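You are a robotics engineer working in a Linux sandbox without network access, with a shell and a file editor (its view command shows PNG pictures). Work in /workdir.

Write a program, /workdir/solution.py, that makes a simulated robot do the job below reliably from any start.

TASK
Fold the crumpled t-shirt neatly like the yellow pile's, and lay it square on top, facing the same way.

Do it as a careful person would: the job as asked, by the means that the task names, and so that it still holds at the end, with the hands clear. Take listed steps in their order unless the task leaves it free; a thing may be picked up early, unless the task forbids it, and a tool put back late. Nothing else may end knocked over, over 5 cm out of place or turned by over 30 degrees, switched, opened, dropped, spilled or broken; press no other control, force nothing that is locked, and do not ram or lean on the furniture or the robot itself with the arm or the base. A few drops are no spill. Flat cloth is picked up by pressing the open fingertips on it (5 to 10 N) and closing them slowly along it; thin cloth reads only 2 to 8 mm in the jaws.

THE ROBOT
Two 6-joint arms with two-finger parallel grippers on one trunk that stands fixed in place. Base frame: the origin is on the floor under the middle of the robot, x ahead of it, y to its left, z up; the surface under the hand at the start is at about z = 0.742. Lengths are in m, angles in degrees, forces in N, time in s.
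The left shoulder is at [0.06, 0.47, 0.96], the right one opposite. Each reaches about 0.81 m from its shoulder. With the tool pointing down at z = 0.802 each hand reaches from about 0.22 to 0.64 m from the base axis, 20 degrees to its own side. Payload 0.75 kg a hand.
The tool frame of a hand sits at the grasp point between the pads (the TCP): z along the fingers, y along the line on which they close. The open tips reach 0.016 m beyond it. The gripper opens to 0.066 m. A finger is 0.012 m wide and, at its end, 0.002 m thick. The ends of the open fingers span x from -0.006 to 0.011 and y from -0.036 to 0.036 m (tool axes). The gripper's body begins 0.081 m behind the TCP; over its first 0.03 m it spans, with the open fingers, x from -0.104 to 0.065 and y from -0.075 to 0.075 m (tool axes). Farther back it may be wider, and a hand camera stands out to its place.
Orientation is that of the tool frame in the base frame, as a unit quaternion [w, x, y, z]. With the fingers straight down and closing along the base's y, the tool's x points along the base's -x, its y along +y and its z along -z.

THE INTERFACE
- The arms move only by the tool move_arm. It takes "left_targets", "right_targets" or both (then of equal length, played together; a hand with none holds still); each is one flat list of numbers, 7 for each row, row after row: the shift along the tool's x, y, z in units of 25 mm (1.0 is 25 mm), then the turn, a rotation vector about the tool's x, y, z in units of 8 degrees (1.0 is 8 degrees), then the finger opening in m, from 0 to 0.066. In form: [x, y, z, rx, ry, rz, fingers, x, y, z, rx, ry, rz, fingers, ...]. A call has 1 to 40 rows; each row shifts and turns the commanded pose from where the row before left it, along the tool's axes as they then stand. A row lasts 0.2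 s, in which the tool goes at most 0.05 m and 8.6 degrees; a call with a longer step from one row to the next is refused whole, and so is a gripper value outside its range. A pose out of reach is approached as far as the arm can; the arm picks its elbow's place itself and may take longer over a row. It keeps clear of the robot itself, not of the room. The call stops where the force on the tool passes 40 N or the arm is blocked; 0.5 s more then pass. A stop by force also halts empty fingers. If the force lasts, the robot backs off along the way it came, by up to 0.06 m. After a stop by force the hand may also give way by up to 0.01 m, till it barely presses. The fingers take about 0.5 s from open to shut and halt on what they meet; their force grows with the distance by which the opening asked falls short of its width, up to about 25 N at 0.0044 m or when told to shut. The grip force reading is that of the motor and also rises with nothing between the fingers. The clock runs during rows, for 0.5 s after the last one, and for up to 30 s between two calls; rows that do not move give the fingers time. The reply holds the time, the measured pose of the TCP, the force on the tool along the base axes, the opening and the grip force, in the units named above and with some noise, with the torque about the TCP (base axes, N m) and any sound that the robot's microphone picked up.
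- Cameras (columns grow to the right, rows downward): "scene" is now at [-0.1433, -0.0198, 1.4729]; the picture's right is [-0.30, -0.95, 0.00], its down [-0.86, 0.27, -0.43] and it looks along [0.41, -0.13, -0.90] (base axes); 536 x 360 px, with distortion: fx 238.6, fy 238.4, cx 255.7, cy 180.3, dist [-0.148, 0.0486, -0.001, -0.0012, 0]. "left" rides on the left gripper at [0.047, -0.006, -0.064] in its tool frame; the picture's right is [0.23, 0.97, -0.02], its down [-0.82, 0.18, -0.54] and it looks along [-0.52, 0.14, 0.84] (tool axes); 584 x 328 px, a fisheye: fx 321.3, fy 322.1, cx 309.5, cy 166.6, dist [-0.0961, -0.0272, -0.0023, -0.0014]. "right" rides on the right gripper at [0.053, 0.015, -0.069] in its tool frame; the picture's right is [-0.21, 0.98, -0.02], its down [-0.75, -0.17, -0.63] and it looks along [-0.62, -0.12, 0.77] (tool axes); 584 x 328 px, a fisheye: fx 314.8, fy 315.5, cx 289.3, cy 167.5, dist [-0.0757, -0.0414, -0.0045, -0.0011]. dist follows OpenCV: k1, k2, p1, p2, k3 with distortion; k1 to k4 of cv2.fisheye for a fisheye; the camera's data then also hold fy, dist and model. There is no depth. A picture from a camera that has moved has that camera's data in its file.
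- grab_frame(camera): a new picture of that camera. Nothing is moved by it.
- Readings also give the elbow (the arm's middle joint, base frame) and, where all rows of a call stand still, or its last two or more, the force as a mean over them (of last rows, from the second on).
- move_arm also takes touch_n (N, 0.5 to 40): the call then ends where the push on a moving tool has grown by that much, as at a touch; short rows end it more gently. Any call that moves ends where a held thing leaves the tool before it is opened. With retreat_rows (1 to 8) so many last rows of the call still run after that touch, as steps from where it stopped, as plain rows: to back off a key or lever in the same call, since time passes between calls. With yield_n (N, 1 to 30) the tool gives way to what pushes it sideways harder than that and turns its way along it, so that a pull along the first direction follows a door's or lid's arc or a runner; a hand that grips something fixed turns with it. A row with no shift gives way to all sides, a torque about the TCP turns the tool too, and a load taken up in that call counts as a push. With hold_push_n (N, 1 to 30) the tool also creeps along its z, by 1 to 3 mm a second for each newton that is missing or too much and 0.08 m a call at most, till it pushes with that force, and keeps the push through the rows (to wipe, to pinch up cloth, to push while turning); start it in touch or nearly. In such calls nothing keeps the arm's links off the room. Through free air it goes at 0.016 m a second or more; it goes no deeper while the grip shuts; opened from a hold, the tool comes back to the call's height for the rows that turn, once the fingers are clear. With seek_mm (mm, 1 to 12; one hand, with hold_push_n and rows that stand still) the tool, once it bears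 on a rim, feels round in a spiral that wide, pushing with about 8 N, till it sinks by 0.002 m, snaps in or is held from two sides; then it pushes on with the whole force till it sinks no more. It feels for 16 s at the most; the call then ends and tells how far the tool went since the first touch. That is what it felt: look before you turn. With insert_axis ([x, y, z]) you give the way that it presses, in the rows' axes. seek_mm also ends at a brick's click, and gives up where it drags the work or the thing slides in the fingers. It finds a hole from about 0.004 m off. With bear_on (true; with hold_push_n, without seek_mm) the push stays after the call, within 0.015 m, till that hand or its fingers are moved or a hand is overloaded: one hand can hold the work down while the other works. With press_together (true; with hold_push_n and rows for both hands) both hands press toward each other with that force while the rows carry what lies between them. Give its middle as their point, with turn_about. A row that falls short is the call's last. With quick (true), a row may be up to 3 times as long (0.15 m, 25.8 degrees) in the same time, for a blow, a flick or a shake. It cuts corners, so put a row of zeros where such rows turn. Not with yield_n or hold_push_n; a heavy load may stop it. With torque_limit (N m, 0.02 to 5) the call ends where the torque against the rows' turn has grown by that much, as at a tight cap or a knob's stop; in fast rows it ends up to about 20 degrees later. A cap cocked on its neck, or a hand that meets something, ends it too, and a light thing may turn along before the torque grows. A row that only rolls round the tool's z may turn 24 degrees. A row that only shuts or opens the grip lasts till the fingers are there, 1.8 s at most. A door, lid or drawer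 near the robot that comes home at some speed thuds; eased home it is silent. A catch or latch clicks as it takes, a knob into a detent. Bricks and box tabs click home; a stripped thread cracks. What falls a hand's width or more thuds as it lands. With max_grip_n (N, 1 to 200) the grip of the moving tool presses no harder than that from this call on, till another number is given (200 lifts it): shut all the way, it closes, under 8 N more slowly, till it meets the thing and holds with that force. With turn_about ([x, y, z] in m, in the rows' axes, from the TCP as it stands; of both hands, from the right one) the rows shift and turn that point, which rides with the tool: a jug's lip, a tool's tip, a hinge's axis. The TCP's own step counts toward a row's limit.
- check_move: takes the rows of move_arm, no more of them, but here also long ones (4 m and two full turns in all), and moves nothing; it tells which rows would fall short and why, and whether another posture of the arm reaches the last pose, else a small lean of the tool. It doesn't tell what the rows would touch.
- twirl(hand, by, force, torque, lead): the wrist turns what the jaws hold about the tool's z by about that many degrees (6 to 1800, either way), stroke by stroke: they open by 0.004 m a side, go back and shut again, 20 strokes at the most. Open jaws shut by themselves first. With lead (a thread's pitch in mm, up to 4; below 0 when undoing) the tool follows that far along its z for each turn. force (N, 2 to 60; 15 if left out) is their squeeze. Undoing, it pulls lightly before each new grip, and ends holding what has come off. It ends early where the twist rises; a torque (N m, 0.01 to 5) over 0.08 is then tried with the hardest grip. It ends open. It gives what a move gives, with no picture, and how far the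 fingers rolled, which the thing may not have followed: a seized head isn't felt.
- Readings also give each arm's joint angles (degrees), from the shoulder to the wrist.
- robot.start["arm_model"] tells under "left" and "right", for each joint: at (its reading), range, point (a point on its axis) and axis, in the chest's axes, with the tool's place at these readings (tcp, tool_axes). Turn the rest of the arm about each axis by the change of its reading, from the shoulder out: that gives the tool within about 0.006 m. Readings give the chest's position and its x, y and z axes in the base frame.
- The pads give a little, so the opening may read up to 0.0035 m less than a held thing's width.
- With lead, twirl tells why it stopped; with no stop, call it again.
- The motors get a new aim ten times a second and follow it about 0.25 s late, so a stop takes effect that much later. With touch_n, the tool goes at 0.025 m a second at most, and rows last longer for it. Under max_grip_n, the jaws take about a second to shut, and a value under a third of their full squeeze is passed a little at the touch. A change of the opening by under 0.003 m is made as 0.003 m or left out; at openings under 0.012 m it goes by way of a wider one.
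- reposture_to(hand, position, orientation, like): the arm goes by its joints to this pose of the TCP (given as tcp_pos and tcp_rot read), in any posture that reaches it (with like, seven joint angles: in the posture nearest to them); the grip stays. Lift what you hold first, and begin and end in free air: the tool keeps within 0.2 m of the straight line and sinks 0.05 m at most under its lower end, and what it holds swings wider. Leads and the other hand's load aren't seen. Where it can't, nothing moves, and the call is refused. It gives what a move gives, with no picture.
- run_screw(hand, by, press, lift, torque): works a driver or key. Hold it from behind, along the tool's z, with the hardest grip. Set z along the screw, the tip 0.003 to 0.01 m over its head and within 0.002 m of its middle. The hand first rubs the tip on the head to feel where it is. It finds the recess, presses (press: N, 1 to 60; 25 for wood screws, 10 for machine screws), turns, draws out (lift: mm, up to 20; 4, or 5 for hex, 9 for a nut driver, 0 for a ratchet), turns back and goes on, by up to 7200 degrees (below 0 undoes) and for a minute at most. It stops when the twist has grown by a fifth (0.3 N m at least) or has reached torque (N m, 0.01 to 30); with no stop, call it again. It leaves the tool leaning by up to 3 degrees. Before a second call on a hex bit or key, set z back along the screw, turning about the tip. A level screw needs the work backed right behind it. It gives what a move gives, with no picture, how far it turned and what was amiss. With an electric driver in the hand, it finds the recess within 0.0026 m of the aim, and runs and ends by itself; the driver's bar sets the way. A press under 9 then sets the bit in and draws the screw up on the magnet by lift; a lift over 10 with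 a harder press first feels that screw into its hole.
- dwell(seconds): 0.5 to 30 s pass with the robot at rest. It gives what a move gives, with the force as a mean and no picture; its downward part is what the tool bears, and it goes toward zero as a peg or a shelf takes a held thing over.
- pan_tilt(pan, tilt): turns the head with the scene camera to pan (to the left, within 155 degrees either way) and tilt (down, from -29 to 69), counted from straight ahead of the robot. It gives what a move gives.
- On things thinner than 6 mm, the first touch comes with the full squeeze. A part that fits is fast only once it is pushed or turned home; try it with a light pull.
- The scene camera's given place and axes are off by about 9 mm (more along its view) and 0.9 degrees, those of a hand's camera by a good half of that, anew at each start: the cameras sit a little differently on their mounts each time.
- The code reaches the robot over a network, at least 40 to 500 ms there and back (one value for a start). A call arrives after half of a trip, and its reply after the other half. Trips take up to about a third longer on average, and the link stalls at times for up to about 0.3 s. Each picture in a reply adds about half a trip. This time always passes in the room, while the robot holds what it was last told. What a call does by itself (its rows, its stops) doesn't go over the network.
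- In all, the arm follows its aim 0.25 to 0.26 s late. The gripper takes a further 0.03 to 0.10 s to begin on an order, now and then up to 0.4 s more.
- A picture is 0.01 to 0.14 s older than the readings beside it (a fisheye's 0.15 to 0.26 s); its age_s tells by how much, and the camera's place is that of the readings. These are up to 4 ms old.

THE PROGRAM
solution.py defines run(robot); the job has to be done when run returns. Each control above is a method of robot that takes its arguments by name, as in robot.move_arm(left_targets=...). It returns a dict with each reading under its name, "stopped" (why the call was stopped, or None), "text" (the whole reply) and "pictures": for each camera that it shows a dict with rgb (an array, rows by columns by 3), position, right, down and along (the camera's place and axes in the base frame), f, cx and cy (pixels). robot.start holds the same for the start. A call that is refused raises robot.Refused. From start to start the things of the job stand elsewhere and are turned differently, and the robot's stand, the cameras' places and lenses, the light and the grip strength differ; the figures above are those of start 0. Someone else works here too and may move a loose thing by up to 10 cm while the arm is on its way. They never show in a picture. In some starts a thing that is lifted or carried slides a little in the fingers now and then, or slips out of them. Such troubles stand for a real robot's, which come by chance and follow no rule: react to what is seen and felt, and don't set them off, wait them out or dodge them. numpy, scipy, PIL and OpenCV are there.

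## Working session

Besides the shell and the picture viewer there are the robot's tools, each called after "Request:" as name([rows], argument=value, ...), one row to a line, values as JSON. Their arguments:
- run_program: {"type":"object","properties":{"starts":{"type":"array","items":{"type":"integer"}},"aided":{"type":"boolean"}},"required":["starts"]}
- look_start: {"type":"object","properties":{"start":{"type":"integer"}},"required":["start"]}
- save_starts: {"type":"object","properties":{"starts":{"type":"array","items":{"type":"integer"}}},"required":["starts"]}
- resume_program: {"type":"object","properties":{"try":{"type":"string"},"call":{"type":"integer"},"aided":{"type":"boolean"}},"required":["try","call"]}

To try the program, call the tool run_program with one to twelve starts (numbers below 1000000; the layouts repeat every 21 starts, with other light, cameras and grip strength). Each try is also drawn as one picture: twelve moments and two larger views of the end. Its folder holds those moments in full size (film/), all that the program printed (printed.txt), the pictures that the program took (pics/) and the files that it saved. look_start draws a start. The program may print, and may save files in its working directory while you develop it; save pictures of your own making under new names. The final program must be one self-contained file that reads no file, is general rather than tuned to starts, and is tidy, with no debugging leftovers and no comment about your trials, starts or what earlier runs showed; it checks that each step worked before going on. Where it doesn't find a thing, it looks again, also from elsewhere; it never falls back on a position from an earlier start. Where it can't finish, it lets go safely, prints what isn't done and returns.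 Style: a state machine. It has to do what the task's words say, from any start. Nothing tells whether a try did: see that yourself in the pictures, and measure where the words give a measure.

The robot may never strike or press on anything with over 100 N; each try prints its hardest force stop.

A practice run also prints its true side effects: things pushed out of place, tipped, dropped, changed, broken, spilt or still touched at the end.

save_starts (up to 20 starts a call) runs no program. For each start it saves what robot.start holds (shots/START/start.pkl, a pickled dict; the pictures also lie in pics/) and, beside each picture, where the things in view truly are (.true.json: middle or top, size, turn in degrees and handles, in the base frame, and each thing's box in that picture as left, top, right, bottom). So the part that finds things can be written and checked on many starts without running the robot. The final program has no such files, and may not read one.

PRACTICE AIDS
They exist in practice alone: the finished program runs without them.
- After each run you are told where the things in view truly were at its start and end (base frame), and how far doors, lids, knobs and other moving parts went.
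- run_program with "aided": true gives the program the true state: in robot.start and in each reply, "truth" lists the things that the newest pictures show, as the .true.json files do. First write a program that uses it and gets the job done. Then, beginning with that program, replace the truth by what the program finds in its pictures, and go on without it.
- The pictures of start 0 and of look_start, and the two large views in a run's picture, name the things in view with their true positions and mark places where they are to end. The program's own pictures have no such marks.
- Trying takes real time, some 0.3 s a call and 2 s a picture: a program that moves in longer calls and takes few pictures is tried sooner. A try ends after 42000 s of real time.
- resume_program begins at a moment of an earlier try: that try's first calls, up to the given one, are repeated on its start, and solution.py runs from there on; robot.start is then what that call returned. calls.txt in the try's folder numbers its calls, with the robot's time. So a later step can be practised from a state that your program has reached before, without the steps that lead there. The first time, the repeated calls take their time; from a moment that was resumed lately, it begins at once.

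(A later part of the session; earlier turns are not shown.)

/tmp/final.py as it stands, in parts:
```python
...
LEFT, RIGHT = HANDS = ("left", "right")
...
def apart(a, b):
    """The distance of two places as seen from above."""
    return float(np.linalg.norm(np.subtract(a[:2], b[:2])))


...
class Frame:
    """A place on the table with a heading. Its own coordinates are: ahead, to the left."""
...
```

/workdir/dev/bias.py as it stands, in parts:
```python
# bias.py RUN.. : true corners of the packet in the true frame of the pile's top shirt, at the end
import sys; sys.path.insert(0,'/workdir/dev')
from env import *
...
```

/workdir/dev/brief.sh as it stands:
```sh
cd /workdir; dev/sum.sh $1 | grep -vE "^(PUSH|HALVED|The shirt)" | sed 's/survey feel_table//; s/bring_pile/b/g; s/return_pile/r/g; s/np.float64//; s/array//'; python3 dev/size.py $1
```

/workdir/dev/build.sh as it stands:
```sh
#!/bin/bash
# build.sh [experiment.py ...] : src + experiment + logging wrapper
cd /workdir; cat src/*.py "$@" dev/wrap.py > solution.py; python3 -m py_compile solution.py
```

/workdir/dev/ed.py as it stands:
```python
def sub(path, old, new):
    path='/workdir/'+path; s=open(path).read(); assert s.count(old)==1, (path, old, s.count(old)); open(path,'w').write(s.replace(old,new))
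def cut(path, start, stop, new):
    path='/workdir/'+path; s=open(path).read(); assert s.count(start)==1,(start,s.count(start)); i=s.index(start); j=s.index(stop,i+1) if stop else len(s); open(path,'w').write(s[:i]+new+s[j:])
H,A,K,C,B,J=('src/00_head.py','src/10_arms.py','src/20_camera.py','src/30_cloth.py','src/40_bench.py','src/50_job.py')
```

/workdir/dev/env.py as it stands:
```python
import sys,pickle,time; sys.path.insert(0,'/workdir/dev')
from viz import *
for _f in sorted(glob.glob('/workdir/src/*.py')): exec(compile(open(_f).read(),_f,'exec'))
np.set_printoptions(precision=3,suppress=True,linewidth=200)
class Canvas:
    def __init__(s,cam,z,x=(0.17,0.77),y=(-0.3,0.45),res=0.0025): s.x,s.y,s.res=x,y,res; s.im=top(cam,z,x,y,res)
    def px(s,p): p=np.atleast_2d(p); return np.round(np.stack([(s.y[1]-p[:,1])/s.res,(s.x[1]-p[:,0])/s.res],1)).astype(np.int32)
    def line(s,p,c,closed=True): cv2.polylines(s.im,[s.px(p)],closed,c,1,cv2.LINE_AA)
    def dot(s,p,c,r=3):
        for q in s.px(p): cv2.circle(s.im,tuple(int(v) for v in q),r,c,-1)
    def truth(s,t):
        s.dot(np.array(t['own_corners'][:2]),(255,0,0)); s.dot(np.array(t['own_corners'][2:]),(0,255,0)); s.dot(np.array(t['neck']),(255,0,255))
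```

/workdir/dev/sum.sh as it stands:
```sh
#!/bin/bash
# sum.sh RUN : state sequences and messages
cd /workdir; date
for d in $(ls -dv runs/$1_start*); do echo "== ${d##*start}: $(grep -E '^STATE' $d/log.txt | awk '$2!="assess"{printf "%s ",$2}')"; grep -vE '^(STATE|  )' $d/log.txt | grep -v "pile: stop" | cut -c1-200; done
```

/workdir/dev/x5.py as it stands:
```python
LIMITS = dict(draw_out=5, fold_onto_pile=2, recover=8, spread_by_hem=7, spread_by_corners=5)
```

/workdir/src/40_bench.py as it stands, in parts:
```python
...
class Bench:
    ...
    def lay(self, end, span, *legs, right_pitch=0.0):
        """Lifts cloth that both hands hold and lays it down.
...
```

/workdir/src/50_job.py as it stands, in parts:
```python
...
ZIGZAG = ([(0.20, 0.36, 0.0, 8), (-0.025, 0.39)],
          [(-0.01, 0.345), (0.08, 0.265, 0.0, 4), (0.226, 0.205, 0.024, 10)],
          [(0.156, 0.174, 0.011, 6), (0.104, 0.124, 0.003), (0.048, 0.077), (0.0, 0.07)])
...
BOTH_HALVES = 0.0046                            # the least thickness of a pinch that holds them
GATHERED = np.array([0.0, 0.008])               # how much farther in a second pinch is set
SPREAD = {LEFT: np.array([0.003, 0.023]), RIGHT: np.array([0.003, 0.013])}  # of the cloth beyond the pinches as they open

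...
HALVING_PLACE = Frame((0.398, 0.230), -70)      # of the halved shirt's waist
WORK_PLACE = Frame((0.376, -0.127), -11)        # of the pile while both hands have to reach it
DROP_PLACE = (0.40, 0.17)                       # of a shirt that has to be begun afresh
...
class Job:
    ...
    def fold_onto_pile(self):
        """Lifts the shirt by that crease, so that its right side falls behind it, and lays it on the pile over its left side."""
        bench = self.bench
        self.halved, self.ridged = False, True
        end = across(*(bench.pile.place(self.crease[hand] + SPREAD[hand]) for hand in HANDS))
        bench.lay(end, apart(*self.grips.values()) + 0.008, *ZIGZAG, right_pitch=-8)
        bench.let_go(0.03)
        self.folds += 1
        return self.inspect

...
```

Request:
run_program(starts=[632,639,631,641,12,13,14,16,17,18,19,5055], aided=true)

```text
start 632: the program ran to its end; ended at 242 s after 133 calls; force stops 0; side effects: none; picture: runs/072_start632/film.png
truly, at the start (base frame, m): yellow souvenir t-shirt middle [0.459, -0.115, 0.768], its own corners (two of the hem, then the upper outer ends) [[0.394, -0.113, 0.741], [0.443, -0.19, 0.741], [0.479, -0.209, 0.741], [0.396, -0.046, 0.741]], the middle of its top edge [0.561, -0.11, 0.741], 20% lying open; folded yellow t-shirt middle [0.445, -0.505, 0.771], turned -88.0 degrees; folded yellow t-shirt middle [0.457, -0.497, 0.75], turned -90.0 degrees
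truly, at the end (base frame, m): yellow souvenir t-shirt middle [0.418, -0.508, 0.792], its own corners (two of the hem, then the upper outer ends) [[0.522, -0.433, 0.783], [0.487, -0.507, 0.786], [0.447, -0.499, 0.783], [0.426, -0.523, 0.782]], the middle of its top edge [0.529, -0.493, 0.786], 31% lying open; folded yellow t-shirt middle [0.437, -0.502, 0.771], turned -90.0 degrees; folded yellow t-shirt middle [0.449, -0.502, 0.75], turned -87.0 degrees

start 639: the program ran to its end; ended at 171 s after 95 calls; force stops 0; side effects: none; picture: runs/072_start639/film.png
truly, at the start (base frame, m): yellow souvenir t-shirt middle [0.448, -0.033, 0.768], its own corners (two of the hem, then the upper outer ends) [[0.389, -0.004, 0.742], [0.402, -0.095, 0.742], [0.427, -0.127, 0.741], [0.419, 0.056, 0.741]], the middle of its top edge [0.543, -0.071, 0.742], 20% lying open; folded yellow t-shirt middle [0.392, -0.302, 0.771], turned -80.0 degrees; folded yellow t-shirt middle [0.403, -0.293, 0.75], turned -83.0 degrees
truly, at the end (base frame, m): yellow souvenir t-shirt middle [0.387, -0.302, 0.793], its own corners (two of the hem, then the upper outer ends) [[0.491, -0.227, 0.783], [0.463, -0.281, 0.784], [0.396, -0.261, 0.787], [0.422, -0.319, 0.783]], the middle of its top edge [0.496, -0.301, 0.787], 29% lying open; folded yellow t-shirt middle [0.39, -0.297, 0.771], turned -82.0 degrees; folded yellow t-shirt middle [0.399, -0.293, 0.75], turned -82.0 degrees

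start 631: the program ran to its end; ended at 223 s after 101 calls; force stops 0; side effects: none; picture: runs/072_start631/film.png
truly, at the start (base frame, m): yellow souvenir t-shirt middle [0.494, 0.022, 0.767], its own corners (two of the hem, then the upper outer ends) [[0.432, 0.045, 0.741], [0.454, -0.044, 0.741], [0.482, -0.074, 0.74], [0.456, 0.108, 0.74]], the middle of its top edge [0.592, -0.006, 0.741], 20% lying open; folded yellow t-shirt middle [0.505, -0.301, 0.77], turned -95.0 degrees
truly, at the end (base frame, m): yellow souvenir t-shirt middle [0.489, -0.287, 0.794], its own corners (two of the hem, then the upper outer ends) [[0.569, -0.304, 0.789], [0.573, -0.342, 0.789], [0.501, -0.266, 0.803], [0.527, -0.328, 0.782]], the middle of its top edge [0.6, -0.303, 0.784], 27% lying open

start 641: the program ran to its end; ended at 208 s after 101 calls; force stops 0; side effects: none; picture: runs/072_start641/film.png
truly, at the start (base frame, m): yellow souvenir t-shirt middle [0.437, -0.104, 0.776], its own corners (two of the hem, then the upper outer ends) [[0.372, -0.097, 0.75], [0.414, -0.178, 0.75], [0.449, -0.2, 0.749], [0.38, -0.03, 0.749]], the middle of its top edge [0.538, -0.108, 0.75], 21% lying open; folded yellow t-shirt middle [0.47, -0.344, 0.779], turned -95.0 degrees; folded yellow t-shirt middle [0.48, -0.346, 0.758], turned -98.0 degrees
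truly, at the end (base frame, m): yellow souvenir t-shirt middle [0.458, -0.322, 0.801], its own corners (two of the hem, then the upper outer ends) [[0.536, -0.319, 0.792], [0.546, -0.358, 0.791], [0.488, -0.287, 0.799], [0.487, -0.359, 0.791]], the middle of its top edge [0.574, -0.326, 0.791], 28% lying open; folded yellow t-shirt middle [0.466, -0.33, 0.779], turned -88.0 degrees

start 12: the program ran to its end; ended at 222 s after 112 calls; force stops 0; side effects: none; picture: runs/072_start12/film.png
truly, at the start (base frame, m): yellow souvenir t-shirt middle [0.426, -0.182, 0.767], its own corners (two of the hem, then the upper outer ends) [[0.369, -0.15, 0.741], [0.377, -0.242, 0.741], [0.4, -0.275, 0.74], [0.402, -0.092, 0.74]], the middle of its top edge [0.518, -0.225, 0.741], 20% lying open; folded yellow t-shirt middle [0.4, -0.508, 0.771], turned -92.0 degrees; folded yellow t-shirt middle [0.412, -0.503, 0.749], turned -94.0 degrees
truly, at the end (base frame, m): yellow souvenir t-shirt middle [0.389, -0.498, 0.792], its own corners (two of the hem, then the upper outer ends) [[0.483, -0.488, 0.782], [0.481, -0.539, 0.782], [0.394, -0.459, 0.79], [0.417, -0.533, 0.782]], the middle of its top edge [0.498, -0.514, 0.787], 29% lying open; folded yellow t-shirt middle [0.403, -0.506, 0.771], turned -95.0 degrees; folded yellow t-shirt middle [0.415, -0.502, 0.749], turned -94.0 degrees

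start 13: the program ran to its end; ended at 176 s after 101 calls; force stops 0; side effects: none; picture: runs/072_start13/film.png
truly, at the start (base frame, m): yellow souvenir t-shirt middle [0.305, 0.049, 0.759], its own corners (two of the hem, then the upper outer ends) [[0.244, 0.071, 0.733], [0.266, -0.018, 0.733], [0.295, -0.047, 0.733], [0.267, 0.134, 0.733]], the middle of its top edge [0.404, 0.022, 0.733], 20% lying open; folded yellow t-shirt middle [0.463, -0.258, 0.763], turned -100.0 degrees; folded yellow t-shirt middle [0.473, -0.259, 0.741], turned -102.0 degrees
truly, at the end (base frame, m): yellow souvenir t-shirt middle [0.449, -0.246, 0.787], its own corners (two of the hem, then the upper outer ends) [[0.531, -0.262, 0.775], [0.487, -0.311, 0.791], [0.479, -0.219, 0.783], [0.449, -0.275, 0.774]], the middle of its top edge [0.566, -0.246, 0.782], 28% lying open

start 14: the program ran to its end; ended at 178 s after 103 calls; force stops 0; side effects: none; picture: runs/072_start14/film.png
truly, at the start (base frame, m): yellow souvenir t-shirt middle [0.402, -0.078, 0.777], its own corners (two of the hem, then the upper outer ends) [[0.338, -0.066, 0.751], [0.375, -0.15, 0.751], [0.408, -0.174, 0.75], [0.351, 0.0, 0.75]], the middle of its top edge [0.504, -0.089, 0.751], 20% lying open; folded yellow t-shirt middle [0.465, -0.431, 0.78], turned -105.0 degrees
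truly, at the end (base frame, m): yellow souvenir t-shirt middle [0.45, -0.429, 0.803], its own corners (two of the hem, then the upper outer ends) [[0.552, -0.431, 0.792], [0.521, -0.509, 0.792], [0.462, -0.418, 0.802], [0.475, -0.464, 0.792]], the middle of its top edge [0.552, -0.462, 0.798], 28% lying open; folded yellow t-shirt middle [0.452, -0.429, 0.78], turned -105.0 degrees; folded yellow t-shirt middle [0.458, -0.43, 0.759], turned -104.0 degrees

start 16: the program ran to its end; ended at 170 s after 89 calls; force stops 0; side effects: none; picture: runs/072_start16/film.png
truly, at the start (base frame, m): yellow souvenir t-shirt middle [0.466, -0.033, 0.759], its own corners (two of the hem, then the upper outer ends) [[0.402, -0.019, 0.733], [0.437, -0.104, 0.733], [0.469, -0.129, 0.732], [0.416, 0.046, 0.732]], the middle of its top edge [0.567, -0.046, 0.733], 20% lying open; folded yellow t-shirt middle [0.339, -0.306, 0.762], turned -86.0 degrees; folded yellow t-shirt middle [0.349, -0.302, 0.741], turned -88.0 degrees
truly, at the end (base frame, m): yellow souvenir t-shirt middle [0.325, -0.306, 0.785], its own corners (two of the hem, then the upper outer ends) [[0.396, -0.295, 0.783], [0.408, -0.343, 0.779], [0.352, -0.275, 0.785], [0.354, -0.334, 0.773]], the middle of its top edge [0.441, -0.302, 0.776], 30% lying open; folded yellow t-shirt middle [0.339, -0.309, 0.762], turned -88.0 degrees; folded yellow t-shirt middle [0.347, -0.309, 0.741], turned -88.0 degrees

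start 17: the program ran to its end; ended at 188 s after 107 calls; force stops 0; side effects: none; picture: runs/072_start17/film.png
truly, at the start (base frame, m): yellow souvenir t-shirt middle [0.447, -0.15, 0.766], its own corners (two of the hem, then the upper outer ends) [[0.384, -0.133, 0.739], [0.414, -0.22, 0.739], [0.445, -0.247, 0.739], [0.402, -0.069, 0.739]], the middle of its top edge [0.547, -0.17, 0.739], 21% lying open; folded yellow t-shirt middle [0.463, -0.401, 0.769], turned -97.0 degrees; folded yellow t-shirt middle [0.473, -0.4, 0.748], turned -100.0 degrees
truly, at the end (base frame, m): yellow souvenir t-shirt middle [0.448, -0.401, 0.791], its own corners (two of the hem, then the upper outer ends) [[0.535, -0.392, 0.781], [0.501, -0.461, 0.792], [0.456, -0.364, 0.789], [0.495, -0.43, 0.78]], the middle of its top edge [0.561, -0.426, 0.784], 29% lying open; folded yellow t-shirt middle [0.458, -0.402, 0.769], turned -93.0 degrees; folded yellow t-shirt middle [0.468, -0.398, 0.748], turned -92.0 degrees

start 18: the program ran to its end; ended at 233 s after 118 calls; force stops 0; side effects: none; picture: runs/072_start18/film.png
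truly, at the start (base frame, m): yellow souvenir t-shirt middle [0.464, -0.077, 0.769], its own corners (two of the hem, then the upper outer ends) [[0.399, -0.07, 0.743], [0.442, -0.151, 0.743], [0.476, -0.173, 0.743], [0.408, -0.003, 0.743]], the middle of its top edge [0.566, -0.082, 0.743], 20% lying open; folded yellow t-shirt middle [0.403, -0.37, 0.773], turned -96.0 degrees; folded yellow t-shirt middle [0.413, -0.371, 0.752], turned -99.0 degrees
truly, at the end (base frame, m): yellow souvenir t-shirt middle [0.398, -0.356, 0.794], its own corners (two of the hem, then the upper outer ends) [[0.485, -0.367, 0.785], [0.484, -0.404, 0.792], [0.404, -0.314, 0.792], [0.441, -0.385, 0.784]], the middle of its top edge [0.504, -0.389, 0.789], 27% lying open; folded yellow t-shirt middle [0.397, -0.364, 0.773], turned -94.0 degrees; folded yellow t-shirt middle [0.407, -0.361, 0.752], turned -94.0 degrees

start 19: the program ran to its end; ended at 179 s after 101 calls; force stops 0; side effects: none; picture: runs/072_start19/film.png
truly, at the start (base frame, m): yellow souvenir t-shirt middle [0.427, -0.122, 0.771], its own corners (two of the hem, then the upper outer ends) [[0.37, -0.088, 0.745], [0.376, -0.18, 0.745], [0.398, -0.214, 0.744], [0.405, -0.031, 0.744]], the middle of its top edge [0.518, -0.167, 0.745], 21% lying open; folded yellow t-shirt middle [0.304, -0.479, 0.774], turned -103.0 degrees; folded yellow t-shirt middle [0.314, -0.483, 0.753], turned -106.0 degrees
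truly, at the end (base frame, m): yellow souvenir t-shirt middle [0.31, -0.474, 0.795], its own corners (two of the hem, then the upper outer ends) [[0.379, -0.489, 0.786], [0.352, -0.564, 0.794], [0.341, -0.455, 0.794], [0.331, -0.52, 0.786]], the middle of its top edge [0.423, -0.505, 0.786], 29% lying open; folded yellow t-shirt middle [0.324, -0.478, 0.774], turned -105.0 degrees; folded yellow t-shirt middle [0.334, -0.488, 0.753], turned -104.0 degrees

start 5055: the program ran to its end; ended at 231 s after 112 calls; force stops 0; side effects: none; picture: runs/072_start5055/film.png
truly, at the start (base frame, m): yellow souvenir t-shirt middle [0.442, 0.008, 0.761], its own corners (two of the hem, then the upper outer ends) [[0.378, 0.022, 0.734], [0.412, -0.063, 0.734], [0.444, -0.089, 0.734], [0.393, 0.087, 0.734]], the middle of its top edge [0.543, -0.006, 0.734], 20% lying open; folded yellow t-shirt middle [0.329, -0.288, 0.764], turned -71.0 degrees; folded yellow t-shirt middle [0.338, -0.28, 0.743], turned -74.0 degrees
truly, at the end (base frame, m): yellow souvenir t-shirt middle [0.351, -0.286, 0.786], its own corners (two of the hem, then the upper outer ends) [[0.437, -0.247, 0.778], [0.426, -0.314, 0.778], [0.333, -0.275, 0.793], [0.393, -0.31, 0.775]], the middle of its top edge [0.457, -0.253, 0.786], 28% lying open; folded yellow t-shirt middle [0.357, -0.283, 0.764], turned -74.0 degrees
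```

```bash
cd /workdir && dev/brief.sh 072 | grep -v DISORDER; python3 dev/bias.py 072
```

```text
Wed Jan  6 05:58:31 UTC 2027
== 12:  spread_by_corners spread_by_hem spread_by_hem fold_in_half b b take_crease fold_onto_pile inspect smooth inspect r r r inspect 
== 13:  spread_by_corners spread_by_hem fold_in_half b b take_crease fold_onto_pile inspect smooth inspect r r r inspect 
== 14:  spread_by_corners spread_by_hem fold_in_half b b b take_crease fold_onto_pile inspect r r r inspect 
== 16:  spread_by_corners spread_by_hem fold_in_half b take_crease fold_onto_pile inspect smooth inspect r r inspect 
== 17:  spread_by_corners spread_by_hem fold_in_half b b b take_crease fold_onto_pile inspect smooth inspect r r r inspect 
== 18:  spread_by_corners spread_by_hem spread_by_hem fold_in_half b b b take_crease fold_onto_pile inspect smooth inspect r r r inspect 
== 19:  spread_by_corners spread_by_hem fold_in_half b b take_crease fold_onto_pile inspect smooth inspect r r r inspect 
== 631:  spread_by_corners spread_by_hem fold_in_half b b take_crease fold_onto_pile inspect smooth inspect r r r inspect 
== 632:  spread_by_corners spread_by_hem fold_in_half b b b take_crease recover take_crease fold_onto_pile inspect smooth inspect r r r r r inspect 
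take_crease: a pinch took the upper half only
== 639:  spread_by_corners spread_by_hem fold_in_half b b take_crease fold_onto_pile inspect smooth inspect r r inspect 
== 641:  spread_by_corners spread_by_hem fold_in_half b b take_crease fold_onto_pile inspect smooth inspect r r r inspect 
== 5055:  spread_by_corners spread_by_hem spread_by_hem fold_in_half b b b take_crease fold_onto_pile inspect smooth inspect r r inspect 
072_start12  fit 185 | L   88 R  -90 W  178 far  107 near -120 | L  107 R  -94 W  201 far  106 near -133 | L  106 R  -97 W  203 far  104 near -133
072_start13  fit 185 | L   89 R  -91 W  180 far  107 near -122 | L   96 R  -97 W  193 far  121 near -134 | L   97 R -100 W  197 far  120 near -134
072_start14  fit 189 | L   89 R  -93 W  182 far  107 near -123 | L  105 R -105 W  210 far  123 near -135 | L  105 R -105 W  210 far  123 near -135
072_start16  fit 187 | L   89 R  -93 W  182 far  106 near -123 | L  104 R  -99 W  203 far  111 near -134 | L  104 R -102 W  206 far  108 near -134
072_start17  fit 187 | L   90 R  -92 W  182 far  107 near -120 | L   98 R -100 W  198 far  116 near -132 | L   97 R -102 W  199 far  116 near -132
072_start18  fit 185 | L   91 R  -90 W  181 far  106 near -118 | L  103 R  -93 W  196 far  117 near -130 | L  103 R  -97 W  200 far  115 near -130
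072_start19  fit 188 | L   89 R  -92 W  181 far  107 near -118 | L  100 R -102 W  202 far  108 near -130 | L   99 R -108 W  207 far  105 near -129
072_start631 fit 185 | L   89 R  -91 W  180 far  107 near -121 | L  103 R  -90 W  193 far  119 near -133 | L  104 R  -91 W  195 far  114 near -133
072_start632 fit 189 | L   89 R  -92 W  181 far  108 near -120 | L  108 R -110 W  218 far  110 near -131 | L  106 R -119 W  225 far  106 near -131
072_start639 fit 187 | L   89 R  -92 W  181 far  106 near -121 | L  104 R  -96 W  200 far  113 near -133 | L   96 R -110 W  206 far  114 near -133
072_start641 fit 187 | L   89 R  -90 W  179 far  108 near -122 | L  100 R  -95 W  195 far  111 near -134 | L  101 R  -94 W  195 far  110 near -135
072_start5055fit 188 | L   90 R  -91 W  181 far  108 near -121 | L   96 R  -96 W  192 far  118 near -133 | L   96 R -104 W  200 far  119 near -133
072_start12  T 1  -115   -89    85   -86    92    97  -113    92     1     1    -0    -2    95     0   -15     7    35   207   187
072_start13  f 1  -116   -86    77  -103   109    74   -99    88    -5    -4    -6   -10   108     3    -9    -3    38   225   191
072_start14  T 1  -101   -85    88   -96   114    84   -92    89    -3    -1    -3    -8   105    -6    -2    -1    37   215   185
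072_start16  T 1  -115   -87    92   -94    92    98  -115    94    -2     1    -0    -0   102     3   -14     3    35   208   192
072_start17  T 1  -123   -89    88  -100    97    98  -107    82    -3     4    -5    -3   104   -19   -10     0    42   220   198
072_start18  T 1  -107   -71    94   -93   103   102   -96    86    -6     5    -4    -3   108   -17     0     8    37   210   195
072_start19  T 1  -113   -75    80  -105    92    96  -115    92    -9     1     1    -4   103    -0   -15     0    33   207   201
072_start631 T 1  -109   -75    78   -88    92   105  -108    87    -4     5    -0    -4   102     5   -10     9    48   201   193
072_start632 T 2  -104  -109    92  -100    86    98  -122    90     3     2     5     2    92     9   -19    -6    32   214   207
072_start639 T 1  -108   -99    99  -101   110    90   -99    80    -0     3    -3    -3   104   -19    -4    -5    33   217   190
072_start641 T 1  -113   -69    94   -93   100    98  -108    93    -7     1    -2    -2   108     0    -8     8    38   214   191
072_start5055T 1  -103   -90    77   -98   103    92  -104    85    -3     2     0    -8   104     1    -7    -1    34   207   190
                   near-right  far-right    far-left   near-left  aR    aL   aWaist aCol   neck       middle    top   len   wid
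mean              -111   -85    87   -96    99    94  -107    88    -3     2    -1    -4   103    -3    -9     2    37   212   193
sd                 6.0  11.2   7.2   5.6   8.3   8.1   8.5   4.3   3.1   2.5   2.9   3.3   4.8   9.3   5.5   5.0   4.3   6.4   5.9
angles [-3.2  1.7 -1.4 -3.8]
```

View /workdir/m1.png

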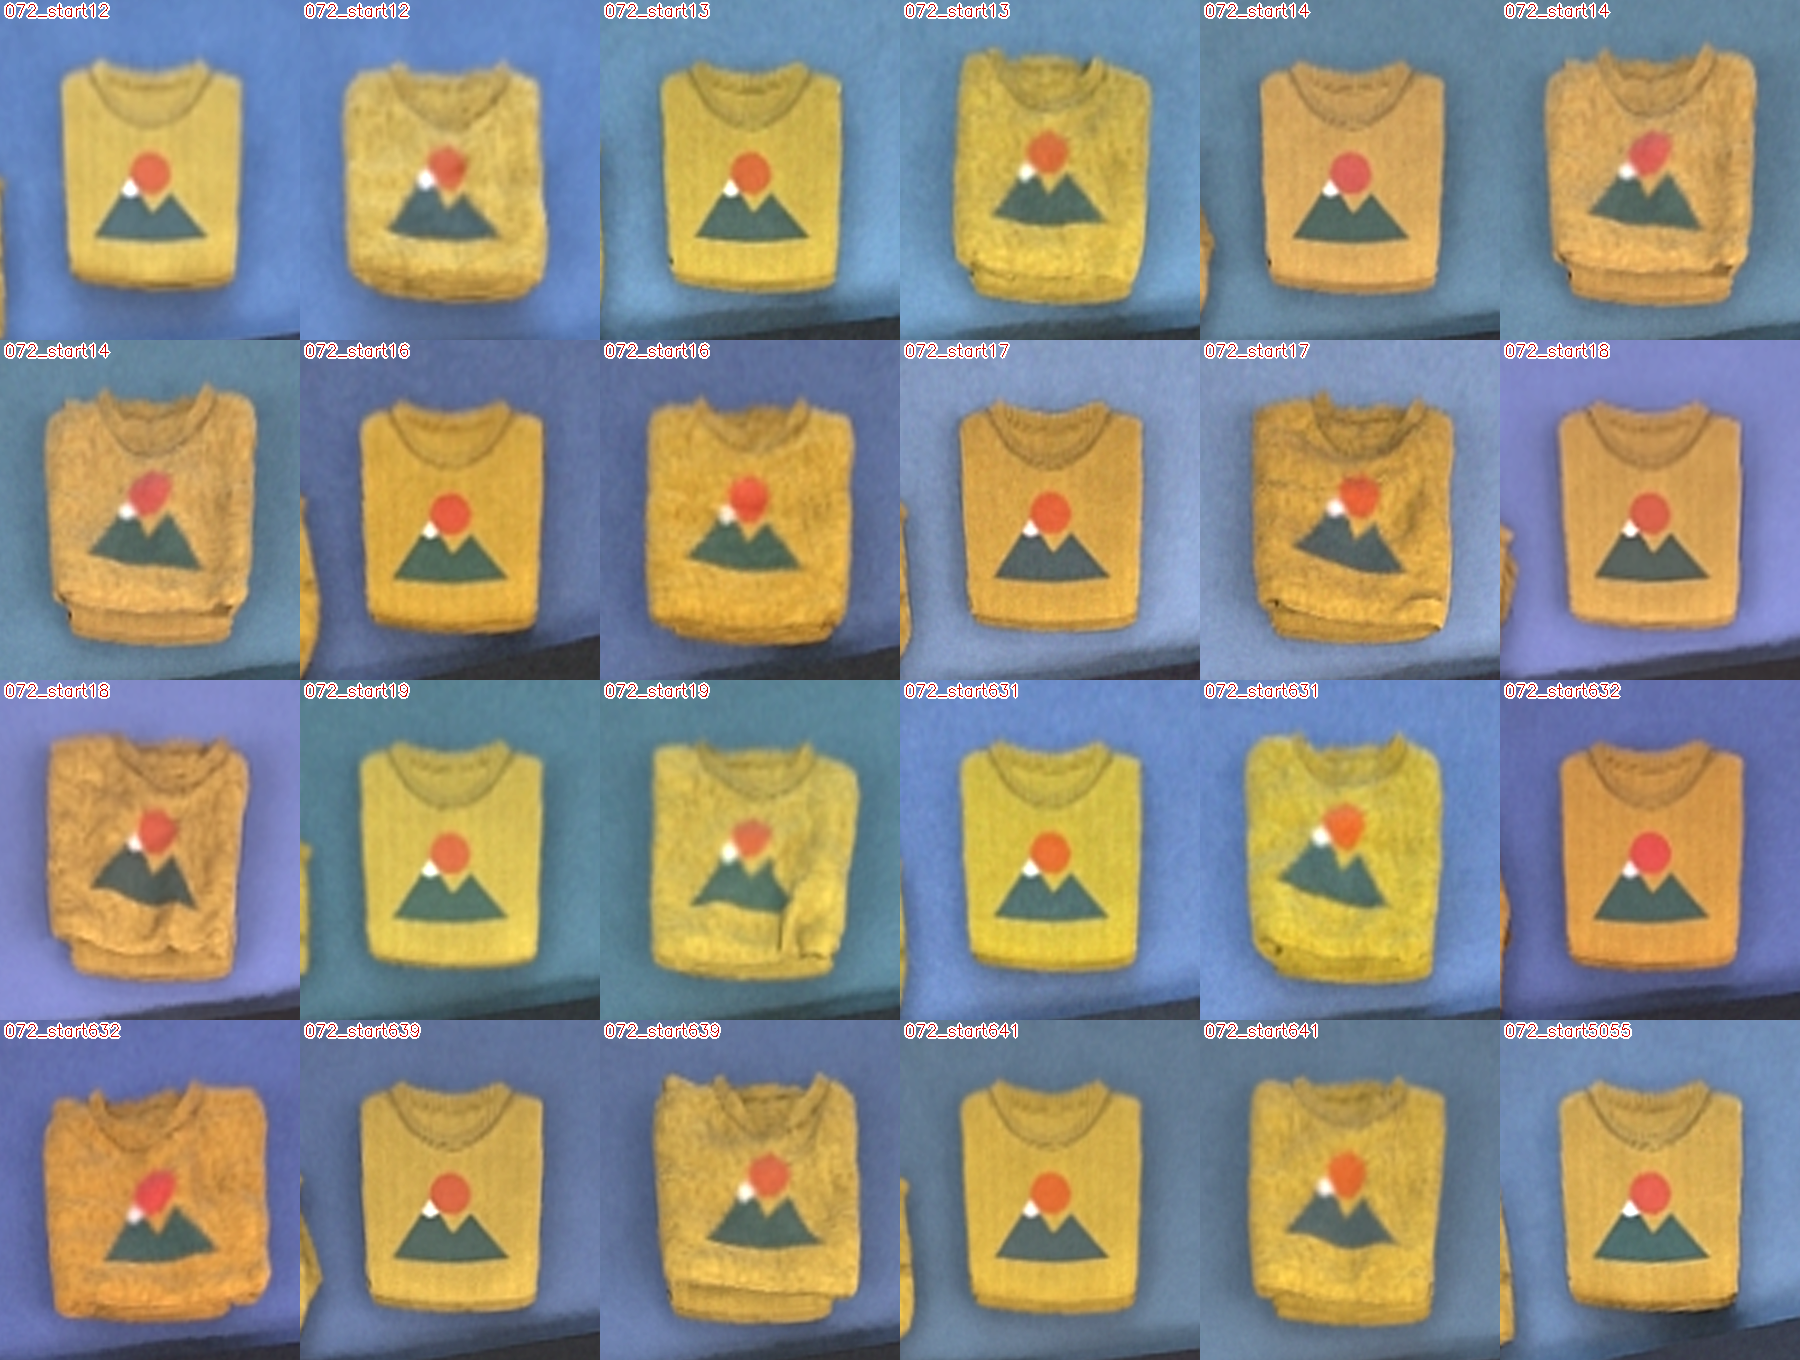

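```bash
cd /workdir && cat > /tmp/e.py <<'EOF'
import sys; sys.path.insert(0,'/workdir/dev')
from ed import *
sub(J,"SPREAD = {LEFT: np.array([0.003, 0.023]), RIGHT: np.array([0.003, 0.013])}","SPREAD = {LEFT: np.array([0.003, 0.021]), RIGHT: np.array([0.003, 0.014])}")
sub(J,"Frame((0.376, -0.127), -11)","Frame((0.377, -0.127), -12)")
sub(J,"""GATHERED = np.array([0.0, 0.008])               # how much farther in a second pinch is set
""","""GATHERED = np.array([0.0, 0.017])               # how much farther in a second pinch is set
GATHERED_SCALE = 0.95                           # of the zigzag, as less cloth hangs from such a pinch
""")
sub(J,"""        bench.lay(end, apart(*self.grips.values()) + 0.008, *ZIGZAG, right_pitch=-8)
""","""        scale = GATHERED_SCALE if self.takes > 1 else 1.0
        legs = [[(scale * ahead, scale * height, *rest) for ahead, height, *rest in leg] for leg in ZIGZAG]
        bench.lay(end, apart(*self.grips.values()) + 0.008, *legs, right_pitch=-8)
""")
EOF
python3 /tmp/e.py && dev/build.sh dev/x5.py && r=036_1 && python3 dev/mock.py $r:0 $r:1 $r:3 $r:5 $r:7 $r:8 $r:9 $r:10 $r:10 $r:10 $r:12 $r:12 $r:13 $r:14 $r:14 | tail -3; grep -l "upper half" runs/*/log.txt runs/*/printed.txt
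```

```text
DISORDER 0.18 (array([-0.009,  0.002]), 0) []
The shirt lies folded on the pile.

runs/051_start107/log.txt
runs/054_start16/log.txt
runs/055_start2/log.txt
runs/070_start1262/log.txt
runs/070_start5040/log.txt
runs/072_start632/log.txt
runs/059_start1262/printed.txt
runs/071_start632/printed.txt
```

Request:
run_program(starts=[632,1262,5040,2,107,422,23,44,19,14,5068,5050], aided=true)

```text
start 632: the program ran to its end; ended at 235 s after 133 calls; force stops 0; side effects: none; picture: runs/073_start632/film.png
truly, at the start (base frame, m): yellow souvenir t-shirt middle [0.459, -0.115, 0.768], its own corners (two of the hem, then the upper outer ends) [[0.394, -0.113, 0.741], [0.443, -0.19, 0.741], [0.479, -0.209, 0.741], [0.396, -0.046, 0.741]], the middle of its top edge [0.561, -0.11, 0.741], 20% lying open; folded yellow t-shirt middle [0.445, -0.505, 0.771], turned -88.0 degrees; folded yellow t-shirt middle [0.457, -0.497, 0.75], turned -90.0 degrees
truly, at the end (base frame, m): yellow souvenir t-shirt middle [0.419, -0.506, 0.792], its own corners (two of the hem, then the upper outer ends) [[0.488, -0.469, 0.783], [0.498, -0.495, 0.788], [0.449, -0.468, 0.791], [0.437, -0.53, 0.782]], the middle of its top edge [0.538, -0.497, 0.783], 30% lying open; folded yellow t-shirt middle [0.441, -0.506, 0.771], turned -88.0 degrees; folded yellow t-shirt middle [0.45, -0.501, 0.75], turned -88.0 degrees

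start 1262: the program ran to its end; ended at 248 s after 121 calls; force stops 0; side effects: none; picture: runs/073_start1262/film.png
truly, at the start (base frame, m): yellow souvenir t-shirt middle [0.459, -0.115, 0.768], its own corners (two of the hem, then the upper outer ends) [[0.394, -0.113, 0.741], [0.443, -0.19, 0.741], [0.479, -0.209, 0.741], [0.396, -0.046, 0.741]], the middle of its top edge [0.561, -0.11, 0.741], 20% lying open; folded yellow t-shirt middle [0.445, -0.505, 0.771], turned -88.0 degrees; folded yellow t-shirt middle [0.457, -0.497, 0.75], turned -90.0 degrees
truly, at the end (base frame, m): yellow souvenir t-shirt middle [0.425, -0.516, 0.792], its own corners (two of the hem, then the upper outer ends) [[0.525, -0.455, 0.783], [0.5, -0.511, 0.792], [0.47, -0.483, 0.785], [0.429, -0.539, 0.782]], the middle of its top edge [0.536, -0.506, 0.786], 30% lying open; folded yellow t-shirt middle [0.444, -0.518, 0.771], turned -91.0 degrees; folded yellow t-shirt middle [0.456, -0.507, 0.75], turned -90.0 degrees

start 5040: the program ran to its end; ended at 196 s after 95 calls; force stops 0; side effects: none; picture: runs/073_start5040/film.png
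truly, at the start (base frame, m): yellow souvenir t-shirt middle [0.412, 0.068, 0.77], its own corners (two of the hem, then the upper outer ends) [[0.347, 0.073, 0.744], [0.392, -0.007, 0.744], [0.427, -0.027, 0.743], [0.352, 0.14, 0.743]], the middle of its top edge [0.514, 0.068, 0.744], 20% lying open; folded yellow t-shirt middle [0.323, -0.268, 0.773], turned -83.0 degrees; folded yellow t-shirt middle [0.335, -0.26, 0.752], turned -86.0 degrees
truly, at the end (base frame, m): yellow souvenir t-shirt middle [0.32, -0.266, 0.795], its own corners (two of the hem, then the upper outer ends) [[0.395, -0.277, 0.785], [0.403, -0.301, 0.796], [0.339, -0.234, 0.798], [0.347, -0.31, 0.785]], the middle of its top edge [0.433, -0.261, 0.787], 28% lying open; folded yellow t-shirt middle [0.339, -0.271, 0.773], turned -90.0 degrees

start 2: the program ran to its end; ended at 225 s after 124 calls; force stops 0; side effects: none; picture: runs/073_start2/film.png
truly, at the start (base frame, m): yellow souvenir t-shirt middle [0.459, -0.115, 0.768], its own corners (two of the hem, then the upper outer ends) [[0.394, -0.113, 0.741], [0.443, -0.19, 0.741], [0.479, -0.209, 0.741], [0.396, -0.045, 0.741]], the middle of its top edge [0.561, -0.11, 0.741], 20% lying open; folded yellow t-shirt middle [0.445, -0.505, 0.771], turned -88.0 degrees; folded yellow t-shirt middle [0.458, -0.496, 0.75], turned -90.0 degrees
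truly, at the end (base frame, m): yellow souvenir t-shirt middle [0.427, -0.504, 0.791], its own corners (two of the hem, then the upper outer ends) [[0.521, -0.448, 0.783], [0.498, -0.496, 0.782], [0.458, -0.466, 0.788], [0.441, -0.535, 0.782]], the middle of its top edge [0.54, -0.49, 0.783], 29% lying open; folded yellow t-shirt middle [0.451, -0.503, 0.771], turned -88.0 degrees; folded yellow t-shirt middle [0.446, -0.498, 0.75], turned -87.0 degrees

start 107: the program ran to its end; ended at 197 s after 113 calls; force stops 0; side effects: none; picture: runs/073_start107/film.png
truly, at the start (base frame, m): yellow souvenir t-shirt middle [0.459, -0.115, 0.768], its own corners (two of the hem, then the upper outer ends) [[0.394, -0.113, 0.741], [0.443, -0.19, 0.741], [0.479, -0.209, 0.741], [0.396, -0.045, 0.741]], the middle of its top edge [0.561, -0.11, 0.741], 20% lying open; folded yellow t-shirt middle [0.445, -0.505, 0.771], turned -88.0 degrees; folded yellow t-shirt middle [0.458, -0.496, 0.75], turned -90.0 degrees
truly, at the end (base frame, m): yellow souvenir t-shirt middle [0.419, -0.508, 0.794], its own corners (two of the hem, then the upper outer ends) [[0.497, -0.482, 0.783], [0.483, -0.507, 0.784], [0.42, -0.473, 0.795], [0.438, -0.534, 0.782]], the middle of its top edge [0.535, -0.488, 0.784], 30% lying open; folded yellow t-shirt middle [0.435, -0.505, 0.771], turned -85.0 degrees; folded yellow t-shirt middle [0.442, -0.5, 0.75], turned -84.0 degrees

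start 422: the program ran to its end; ended at 269 s after 130 calls; force stops 0; side effects: none; picture: runs/073_start422/film.png
truly, at the start (base frame, m): yellow souvenir t-shirt middle [0.459, -0.115, 0.768], its own corners (two of the hem, then the upper outer ends) [[0.394, -0.113, 0.741], [0.443, -0.19, 0.741], [0.479, -0.209, 0.741], [0.396, -0.045, 0.741]], the middle of its top edge [0.561, -0.11, 0.741], 20% lying open; folded yellow t-shirt middle [0.445, -0.505, 0.771], turned -88.0 degrees; folded yellow t-shirt middle [0.458, -0.496, 0.75], turned -90.0 degrees
truly, at the end (base frame, m): yellow souvenir t-shirt middle [0.423, -0.508, 0.794], its own corners (two of the hem, then the upper outer ends) [[0.479, -0.534, 0.79], [0.49, -0.543, 0.793], [0.423, -0.475, 0.79], [0.47, -0.544, 0.787]], the middle of its top edge [0.541, -0.49, 0.783], 27% lying open; folded yellow t-shirt middle [0.452, -0.504, 0.771], turned -86.0 degrees; folded yellow t-shirt middle [0.445, -0.499, 0.75], turned -84.0 degrees

start 23: the program ran to its end; ended at 237 s after 139 calls; force stops 0; side effects: none; picture: runs/073_start23/film.png
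truly, at the start (base frame, m): yellow souvenir t-shirt middle [0.459, -0.115, 0.768], its own corners (two of the hem, then the upper outer ends) [[0.394, -0.113, 0.741], [0.443, -0.19, 0.741], [0.479, -0.209, 0.741], [0.396, -0.045, 0.741]], the middle of its top edge [0.561, -0.11, 0.741], 20% lying open; folded yellow t-shirt middle [0.445, -0.505, 0.771], turned -88.0 degrees; folded yellow t-shirt middle [0.458, -0.496, 0.75], turned -90.0 degrees
truly, at the end (base frame, m): yellow souvenir t-shirt middle [0.426, -0.504, 0.792], its own corners (two of the hem, then the upper outer ends) [[0.503, -0.489, 0.79], [0.494, -0.514, 0.784], [0.43, -0.481, 0.79], [0.47, -0.524, 0.782]], the middle of its top edge [0.542, -0.498, 0.783], 29% lying open; folded yellow t-shirt middle [0.443, -0.506, 0.771], turned -84.0 degrees; folded yellow t-shirt middle [0.445, -0.502, 0.75], turned -84.0 degrees

start 44: the program ran to its end; ended at 241 s after 107 calls; force stops 0; side effects: none; picture: runs/073_start44/film.png
truly, at the start (base frame, m): yellow souvenir t-shirt middle [0.459, -0.115, 0.768], its own corners (two of the hem, then the upper outer ends) [[0.394, -0.113, 0.741], [0.443, -0.19, 0.741], [0.479, -0.209, 0.741], [0.396, -0.046, 0.741]], the middle of its top edge [0.561, -0.11, 0.741], 20% lying open; folded yellow t-shirt middle [0.445, -0.505, 0.771], turned -88.0 degrees; folded yellow t-shirt middle [0.457, -0.497, 0.75], turned -90.0 degrees
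truly, at the end (base frame, m): yellow souvenir t-shirt middle [0.409, -0.504, 0.793], its own corners (two of the hem, then the upper outer ends) [[0.474, -0.513, 0.791], [0.489, -0.526, 0.789], [0.415, -0.466, 0.802], [0.455, -0.544, 0.782]], the middle of its top edge [0.537, -0.492, 0.783], 30% lying open; folded yellow t-shirt middle [0.444, -0.505, 0.771], turned -85.0 degrees; folded yellow t-shirt middle [0.456, -0.499, 0.75], turned -85.0 degrees

start 19: the program ran to its end; ended at 213 s after 112 calls; force stops 0; side effects: none; picture: runs/073_start19/film.png
truly, at the start (base frame, m): yellow souvenir t-shirt middle [0.427, -0.122, 0.771], its own corners (two of the hem, then the upper outer ends) [[0.37, -0.088, 0.745], [0.376, -0.18, 0.745], [0.398, -0.214, 0.744], [0.405, -0.031, 0.744]], the middle of its top edge [0.518, -0.167, 0.745], 21% lying open; folded yellow t-shirt middle [0.304, -0.479, 0.774], turned -103.0 degrees; folded yellow t-shirt middle [0.314, -0.483, 0.753], turned -106.0 degrees
truly, at the end (base frame, m): yellow souvenir t-shirt middle [0.313, -0.469, 0.796], its own corners (two of the hem, then the upper outer ends) [[0.389, -0.481, 0.786], [0.36, -0.537, 0.795], [0.334, -0.436, 0.794], [0.333, -0.505, 0.787]], the middle of its top edge [0.419, -0.506, 0.786], 29% lying open; folded yellow t-shirt middle [0.327, -0.476, 0.774], turned -106.0 degrees; folded yellow t-shirt middle [0.338, -0.486, 0.753], turned -106.0 degrees

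start 14: the program ran to its end; ended at 203 s after 119 calls; force stops 0; side effects: none; picture: runs/073_start14/film.png
truly, at the start (base frame, m): yellow souvenir t-shirt middle [0.402, -0.078, 0.777], its own corners (two of the hem, then the upper outer ends) [[0.338, -0.066, 0.751], [0.375, -0.15, 0.751], [0.408, -0.174, 0.75], [0.351, 0.0, 0.75]], the middle of its top edge [0.504, -0.089, 0.751], 20% lying open; folded yellow t-shirt middle [0.465, -0.431, 0.78], turned -105.0 degrees
truly, at the end (base frame, m): yellow souvenir t-shirt middle [0.457, -0.415, 0.803], its own corners (two of the hem, then the upper outer ends) [[0.524, -0.434, 0.792], [0.541, -0.48, 0.797], [0.475, -0.383, 0.803], [0.488, -0.454, 0.792]], the middle of its top edge [0.566, -0.442, 0.794], 28% lying open; folded yellow t-shirt middle [0.466, -0.42, 0.78], turned -102.0 degrees; folded yellow t-shirt middle [0.465, -0.432, 0.759], turned -101.0 degrees

start 5068: the program ran to its end; ended at 205 s after 113 calls; force stops 0; side effects: none; picture: runs/073_start5068/film.png
truly, at the start (base frame, m): yellow souvenir t-shirt middle [0.469, 0.123, 0.776], its own corners (two of the hem, then the upper outer ends) [[0.408, 0.146, 0.749], [0.429, 0.057, 0.749], [0.457, 0.028, 0.749], [0.432, 0.209, 0.749]], the middle of its top edge [0.567, 0.095, 0.749], 20% lying open
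truly, at the end (base frame, m): yellow souvenir t-shirt middle [0.532, -0.318, 0.801], its own corners (two of the hem, then the upper outer ends) [[0.616, -0.309, 0.796], [0.6, -0.355, 0.803], [0.522, -0.276, 0.799], [0.591, -0.359, 0.79]], the middle of its top edge [0.647, -0.292, 0.789], 27% lying open

start 5050: the program ran to its end; ended at 199 s after 107 calls; force stops 0; side effects: none; picture: runs/073_start5050/film.png
truly, at the start (base frame, m): yellow souvenir t-shirt middle [0.372, -0.171, 0.768], its own corners (two of the hem, then the upper outer ends) [[0.306, -0.172, 0.742], [0.359, -0.247, 0.742], [0.396, -0.264, 0.741], [0.306, -0.105, 0.741]], the middle of its top edge [0.473, -0.162, 0.742], 20% lying open; folded yellow t-shirt middle [0.323, -0.483, 0.771], turned -114.0 degrees; folded yellow t-shirt middle [0.333, -0.481, 0.75], turned -117.0 degrees
truly, at the end (base frame, m): yellow souvenir t-shirt middle [0.319, -0.473, 0.794], its own corners (two of the hem, then the upper outer ends) [[0.406, -0.488, 0.783], [0.357, -0.53, 0.793], [0.321, -0.44, 0.791], [0.36, -0.499, 0.783]], the middle of its top edge [0.412, -0.527, 0.788], 28% lying open; folded yellow t-shirt middle [0.336, -0.475, 0.771], turned -111.0 degrees; folded yellow t-shirt middle [0.346, -0.481, 0.75], turned -110.0 degrees
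```

```bash
cd /workdir && dev/brief.sh 073 | grep -v DISORDER; python3 dev/bias.py 073
```

```text
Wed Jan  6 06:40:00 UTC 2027
== 2:  spread_by_corners spread_by_hem fold_in_half b b b take_crease fold_onto_pile inspect smooth inspect r r r r r inspect 
== 14:  spread_by_corners spread_by_hem fold_in_half b b b take_crease fold_onto_pile inspect smooth inspect r r r r r inspect 
== 19:  spread_by_corners spread_by_hem spread_by_hem fold_in_half b b take_crease fold_onto_pile inspect smooth inspect r r r inspect 
== 23:  spread_by_corners spread_by_hem spread_by_hem fold_in_half b b b b take_crease recover take_crease fold_onto_pile inspect smooth inspect r r r r inspect 
take_crease: a pinch took the upper half only
== 44:  spread_by_corners spread_by_hem fold_in_half b b take_crease fold_onto_pile inspect smooth inspect r r r r inspect 
== 107:  spread_by_corners spread_by_hem fold_in_half b b b take_crease fold_onto_pile inspect smooth inspect r r r r inspect 
== 422:  spread_by_corners spread_by_hem spread_by_hem fold_in_half b b b take_crease fold_onto_pile inspect smooth inspect r r r r r inspect 
== 632:  spread_by_corners spread_by_hem fold_in_half b b b take_crease recover take_crease fold_onto_pile inspect smooth inspect r r r r r inspect 
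take_crease: a pinch took the upper half only
== 1262:  spread_by_corners spread_by_hem fold_in_half b b b take_crease recover take_crease fold_onto_pile inspect smooth inspect r r r inspect 
take_crease: a pinch took the upper half only
== 5040:  spread_by_corners spread_by_hem fold_in_half b b take_crease fold_onto_pile inspect smooth inspect r r inspect 
== 5050:  spread_by_corners spread_by_hem fold_in_half b b b take_crease fold_onto_pile inspect smooth inspect r r r inspect 
== 5068:  spread_by_corners spread_by_hem fold_in_half b b b take_crease fold_onto_pile inspect smooth inspect r r r r inspect 
073_start2   fit 186 | L   89 R  -93 W  182 far  108 near -120 | L  102 R -100 W  202 far  106 near -134 | L   99 R -108 W  207 far  101 near -134
073_start14  fit 189 | L   90 R  -93 W  183 far  107 near -122 | L  101 R  -98 W  199 far  118 near -134 | L  101 R -104 W  205 far  116 near -134
073_start19  fit 187 | L   89 R  -92 W  181 far  107 near -117 | L   98 R  -94 W  192 far  105 near -129 | L   98 R  -99 W  197 far  105 near -129
073_start23  fit 188 | L   90 R  -92 W  182 far  109 near -121 | L  103 R  -95 W  198 far  105 near -133 | L  104 R -105 W  209 far  106 near -133
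073_start44  fit 187 | L   89 R  -92 W  181 far  108 near -120 | L   99 R -100 W  199 far  102 near -137 | L   99 R -105 W  204 far  102 near -139
073_start107 fit 188 | L   90 R  -92 W  182 far  108 near -122 | L  103 R -102 W  205 far  110 near -134 | L  100 R -115 W  215 far  110 near -134
073_start422 fit 187 | L   87 R  -93 W  180 far  107 near -122 | L   91 R -100 W  191 far  100 near -136 | L   90 R -108 W  198 far  100 near -137
073_start632 fit 188 | L   89 R  -93 W  182 far  107 near -121 | L  107 R -101 W  208 far  113 near -139 | L  103 R -111 W  214 far  113 near -139
073_start1262fit 186 | L   88 R  -93 W  181 far  107 near -122 | L  106 R -100 W  206 far  112 near -134 | L  106 R -113 W  219 far  107 near -134
073_start5040fit 188 | L   89 R  -93 W  182 far  107 near -122 | L  102 R  -93 W  195 far  113 near -134 | L  101 R  -98 W  199 far  108 near -134
073_start5050fit 188 | L   90 R  -92 W  182 far  107 near -117 | L  102 R -100 W  202 far  108 near -129 | L   99 R -113 W  212 far  102 near -129
073_start5068fit 187 | L   90 R  -91 W  181 far  107 near -119 | L   84 R  -99 W  183 far  121 near -132 | L   84 R -103 W  187 far  120 near -131
073_start2   T 1  -113  -102    94   -87    77    95  -134    79     4     4     7     5    89    10   -24    -0    26   228   197
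073_start14  T 1  -103   -96    93   -82    91   102  -108    86     4     5     2     1   102    -1   -10     3    41   201   198
073_start19  T 1  -108   -85    91   -90    88    99  -119    82    -2     5     4     1    97    -3   -15     3    36   211   189
073_start23  T 2  -114   -94    90   -85    91   104  -113    89     2     4    -0    -1    99    -2   -17     4    31   206   198
073_start44  T 1  -126   -93    85   -83    84   100  -136    78     3     6     3     0    94     5   -35     4    38   221   193
073_start107 T 1  -119   -96    91   -86    87    98  -115    83     3     4    -1     1   101     8   -16    -2    41   210   194
073_start422 T 1  -111  -101    83   -76    85    93  -132    66     7     7     7    -1    90     8   -29    -2    36   216   195
073_start632 T 2  -107  -106   101   -86    74    97  -134    82     6     4     8     8    97     6   -22     1    30   235   204
073_start1262T 2  -102  -108    98   -89    82   103  -131    85     5     5     9     5    92    14   -19     2    28   229   211
073_start5040T 1  -114   -87    83   -84    80   102  -124    85     1     5     3     1    94    10   -19     5    38   207   189
073_start5050T 1  -111  -107    88   -92    81   101  -113    83     4     5     1     2    90   -21   -17    -4    40   201   208
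073_start5068T 1  -105   -93    97  -102   116    72  -112    63    -3     2     3    -6   114   -16    -3   -12    33   228   175
                   near-right  far-right    far-left   near-left  aR    aL   aWaist aCol   neck       middle    top   len   wid
mean              -111   -97    91   -87    86    97  -123    80     3     5     4     1    97     1   -19     0    35   216   196
sd                 6.5   7.3   5.6   6.1  10.2   8.1   9.9   7.5   2.8   1.1   3.2   3.4   6.8  10.2   7.9   4.6   4.8  11.4   9.1
angles [3.  4.7 3.7 1.4]
```

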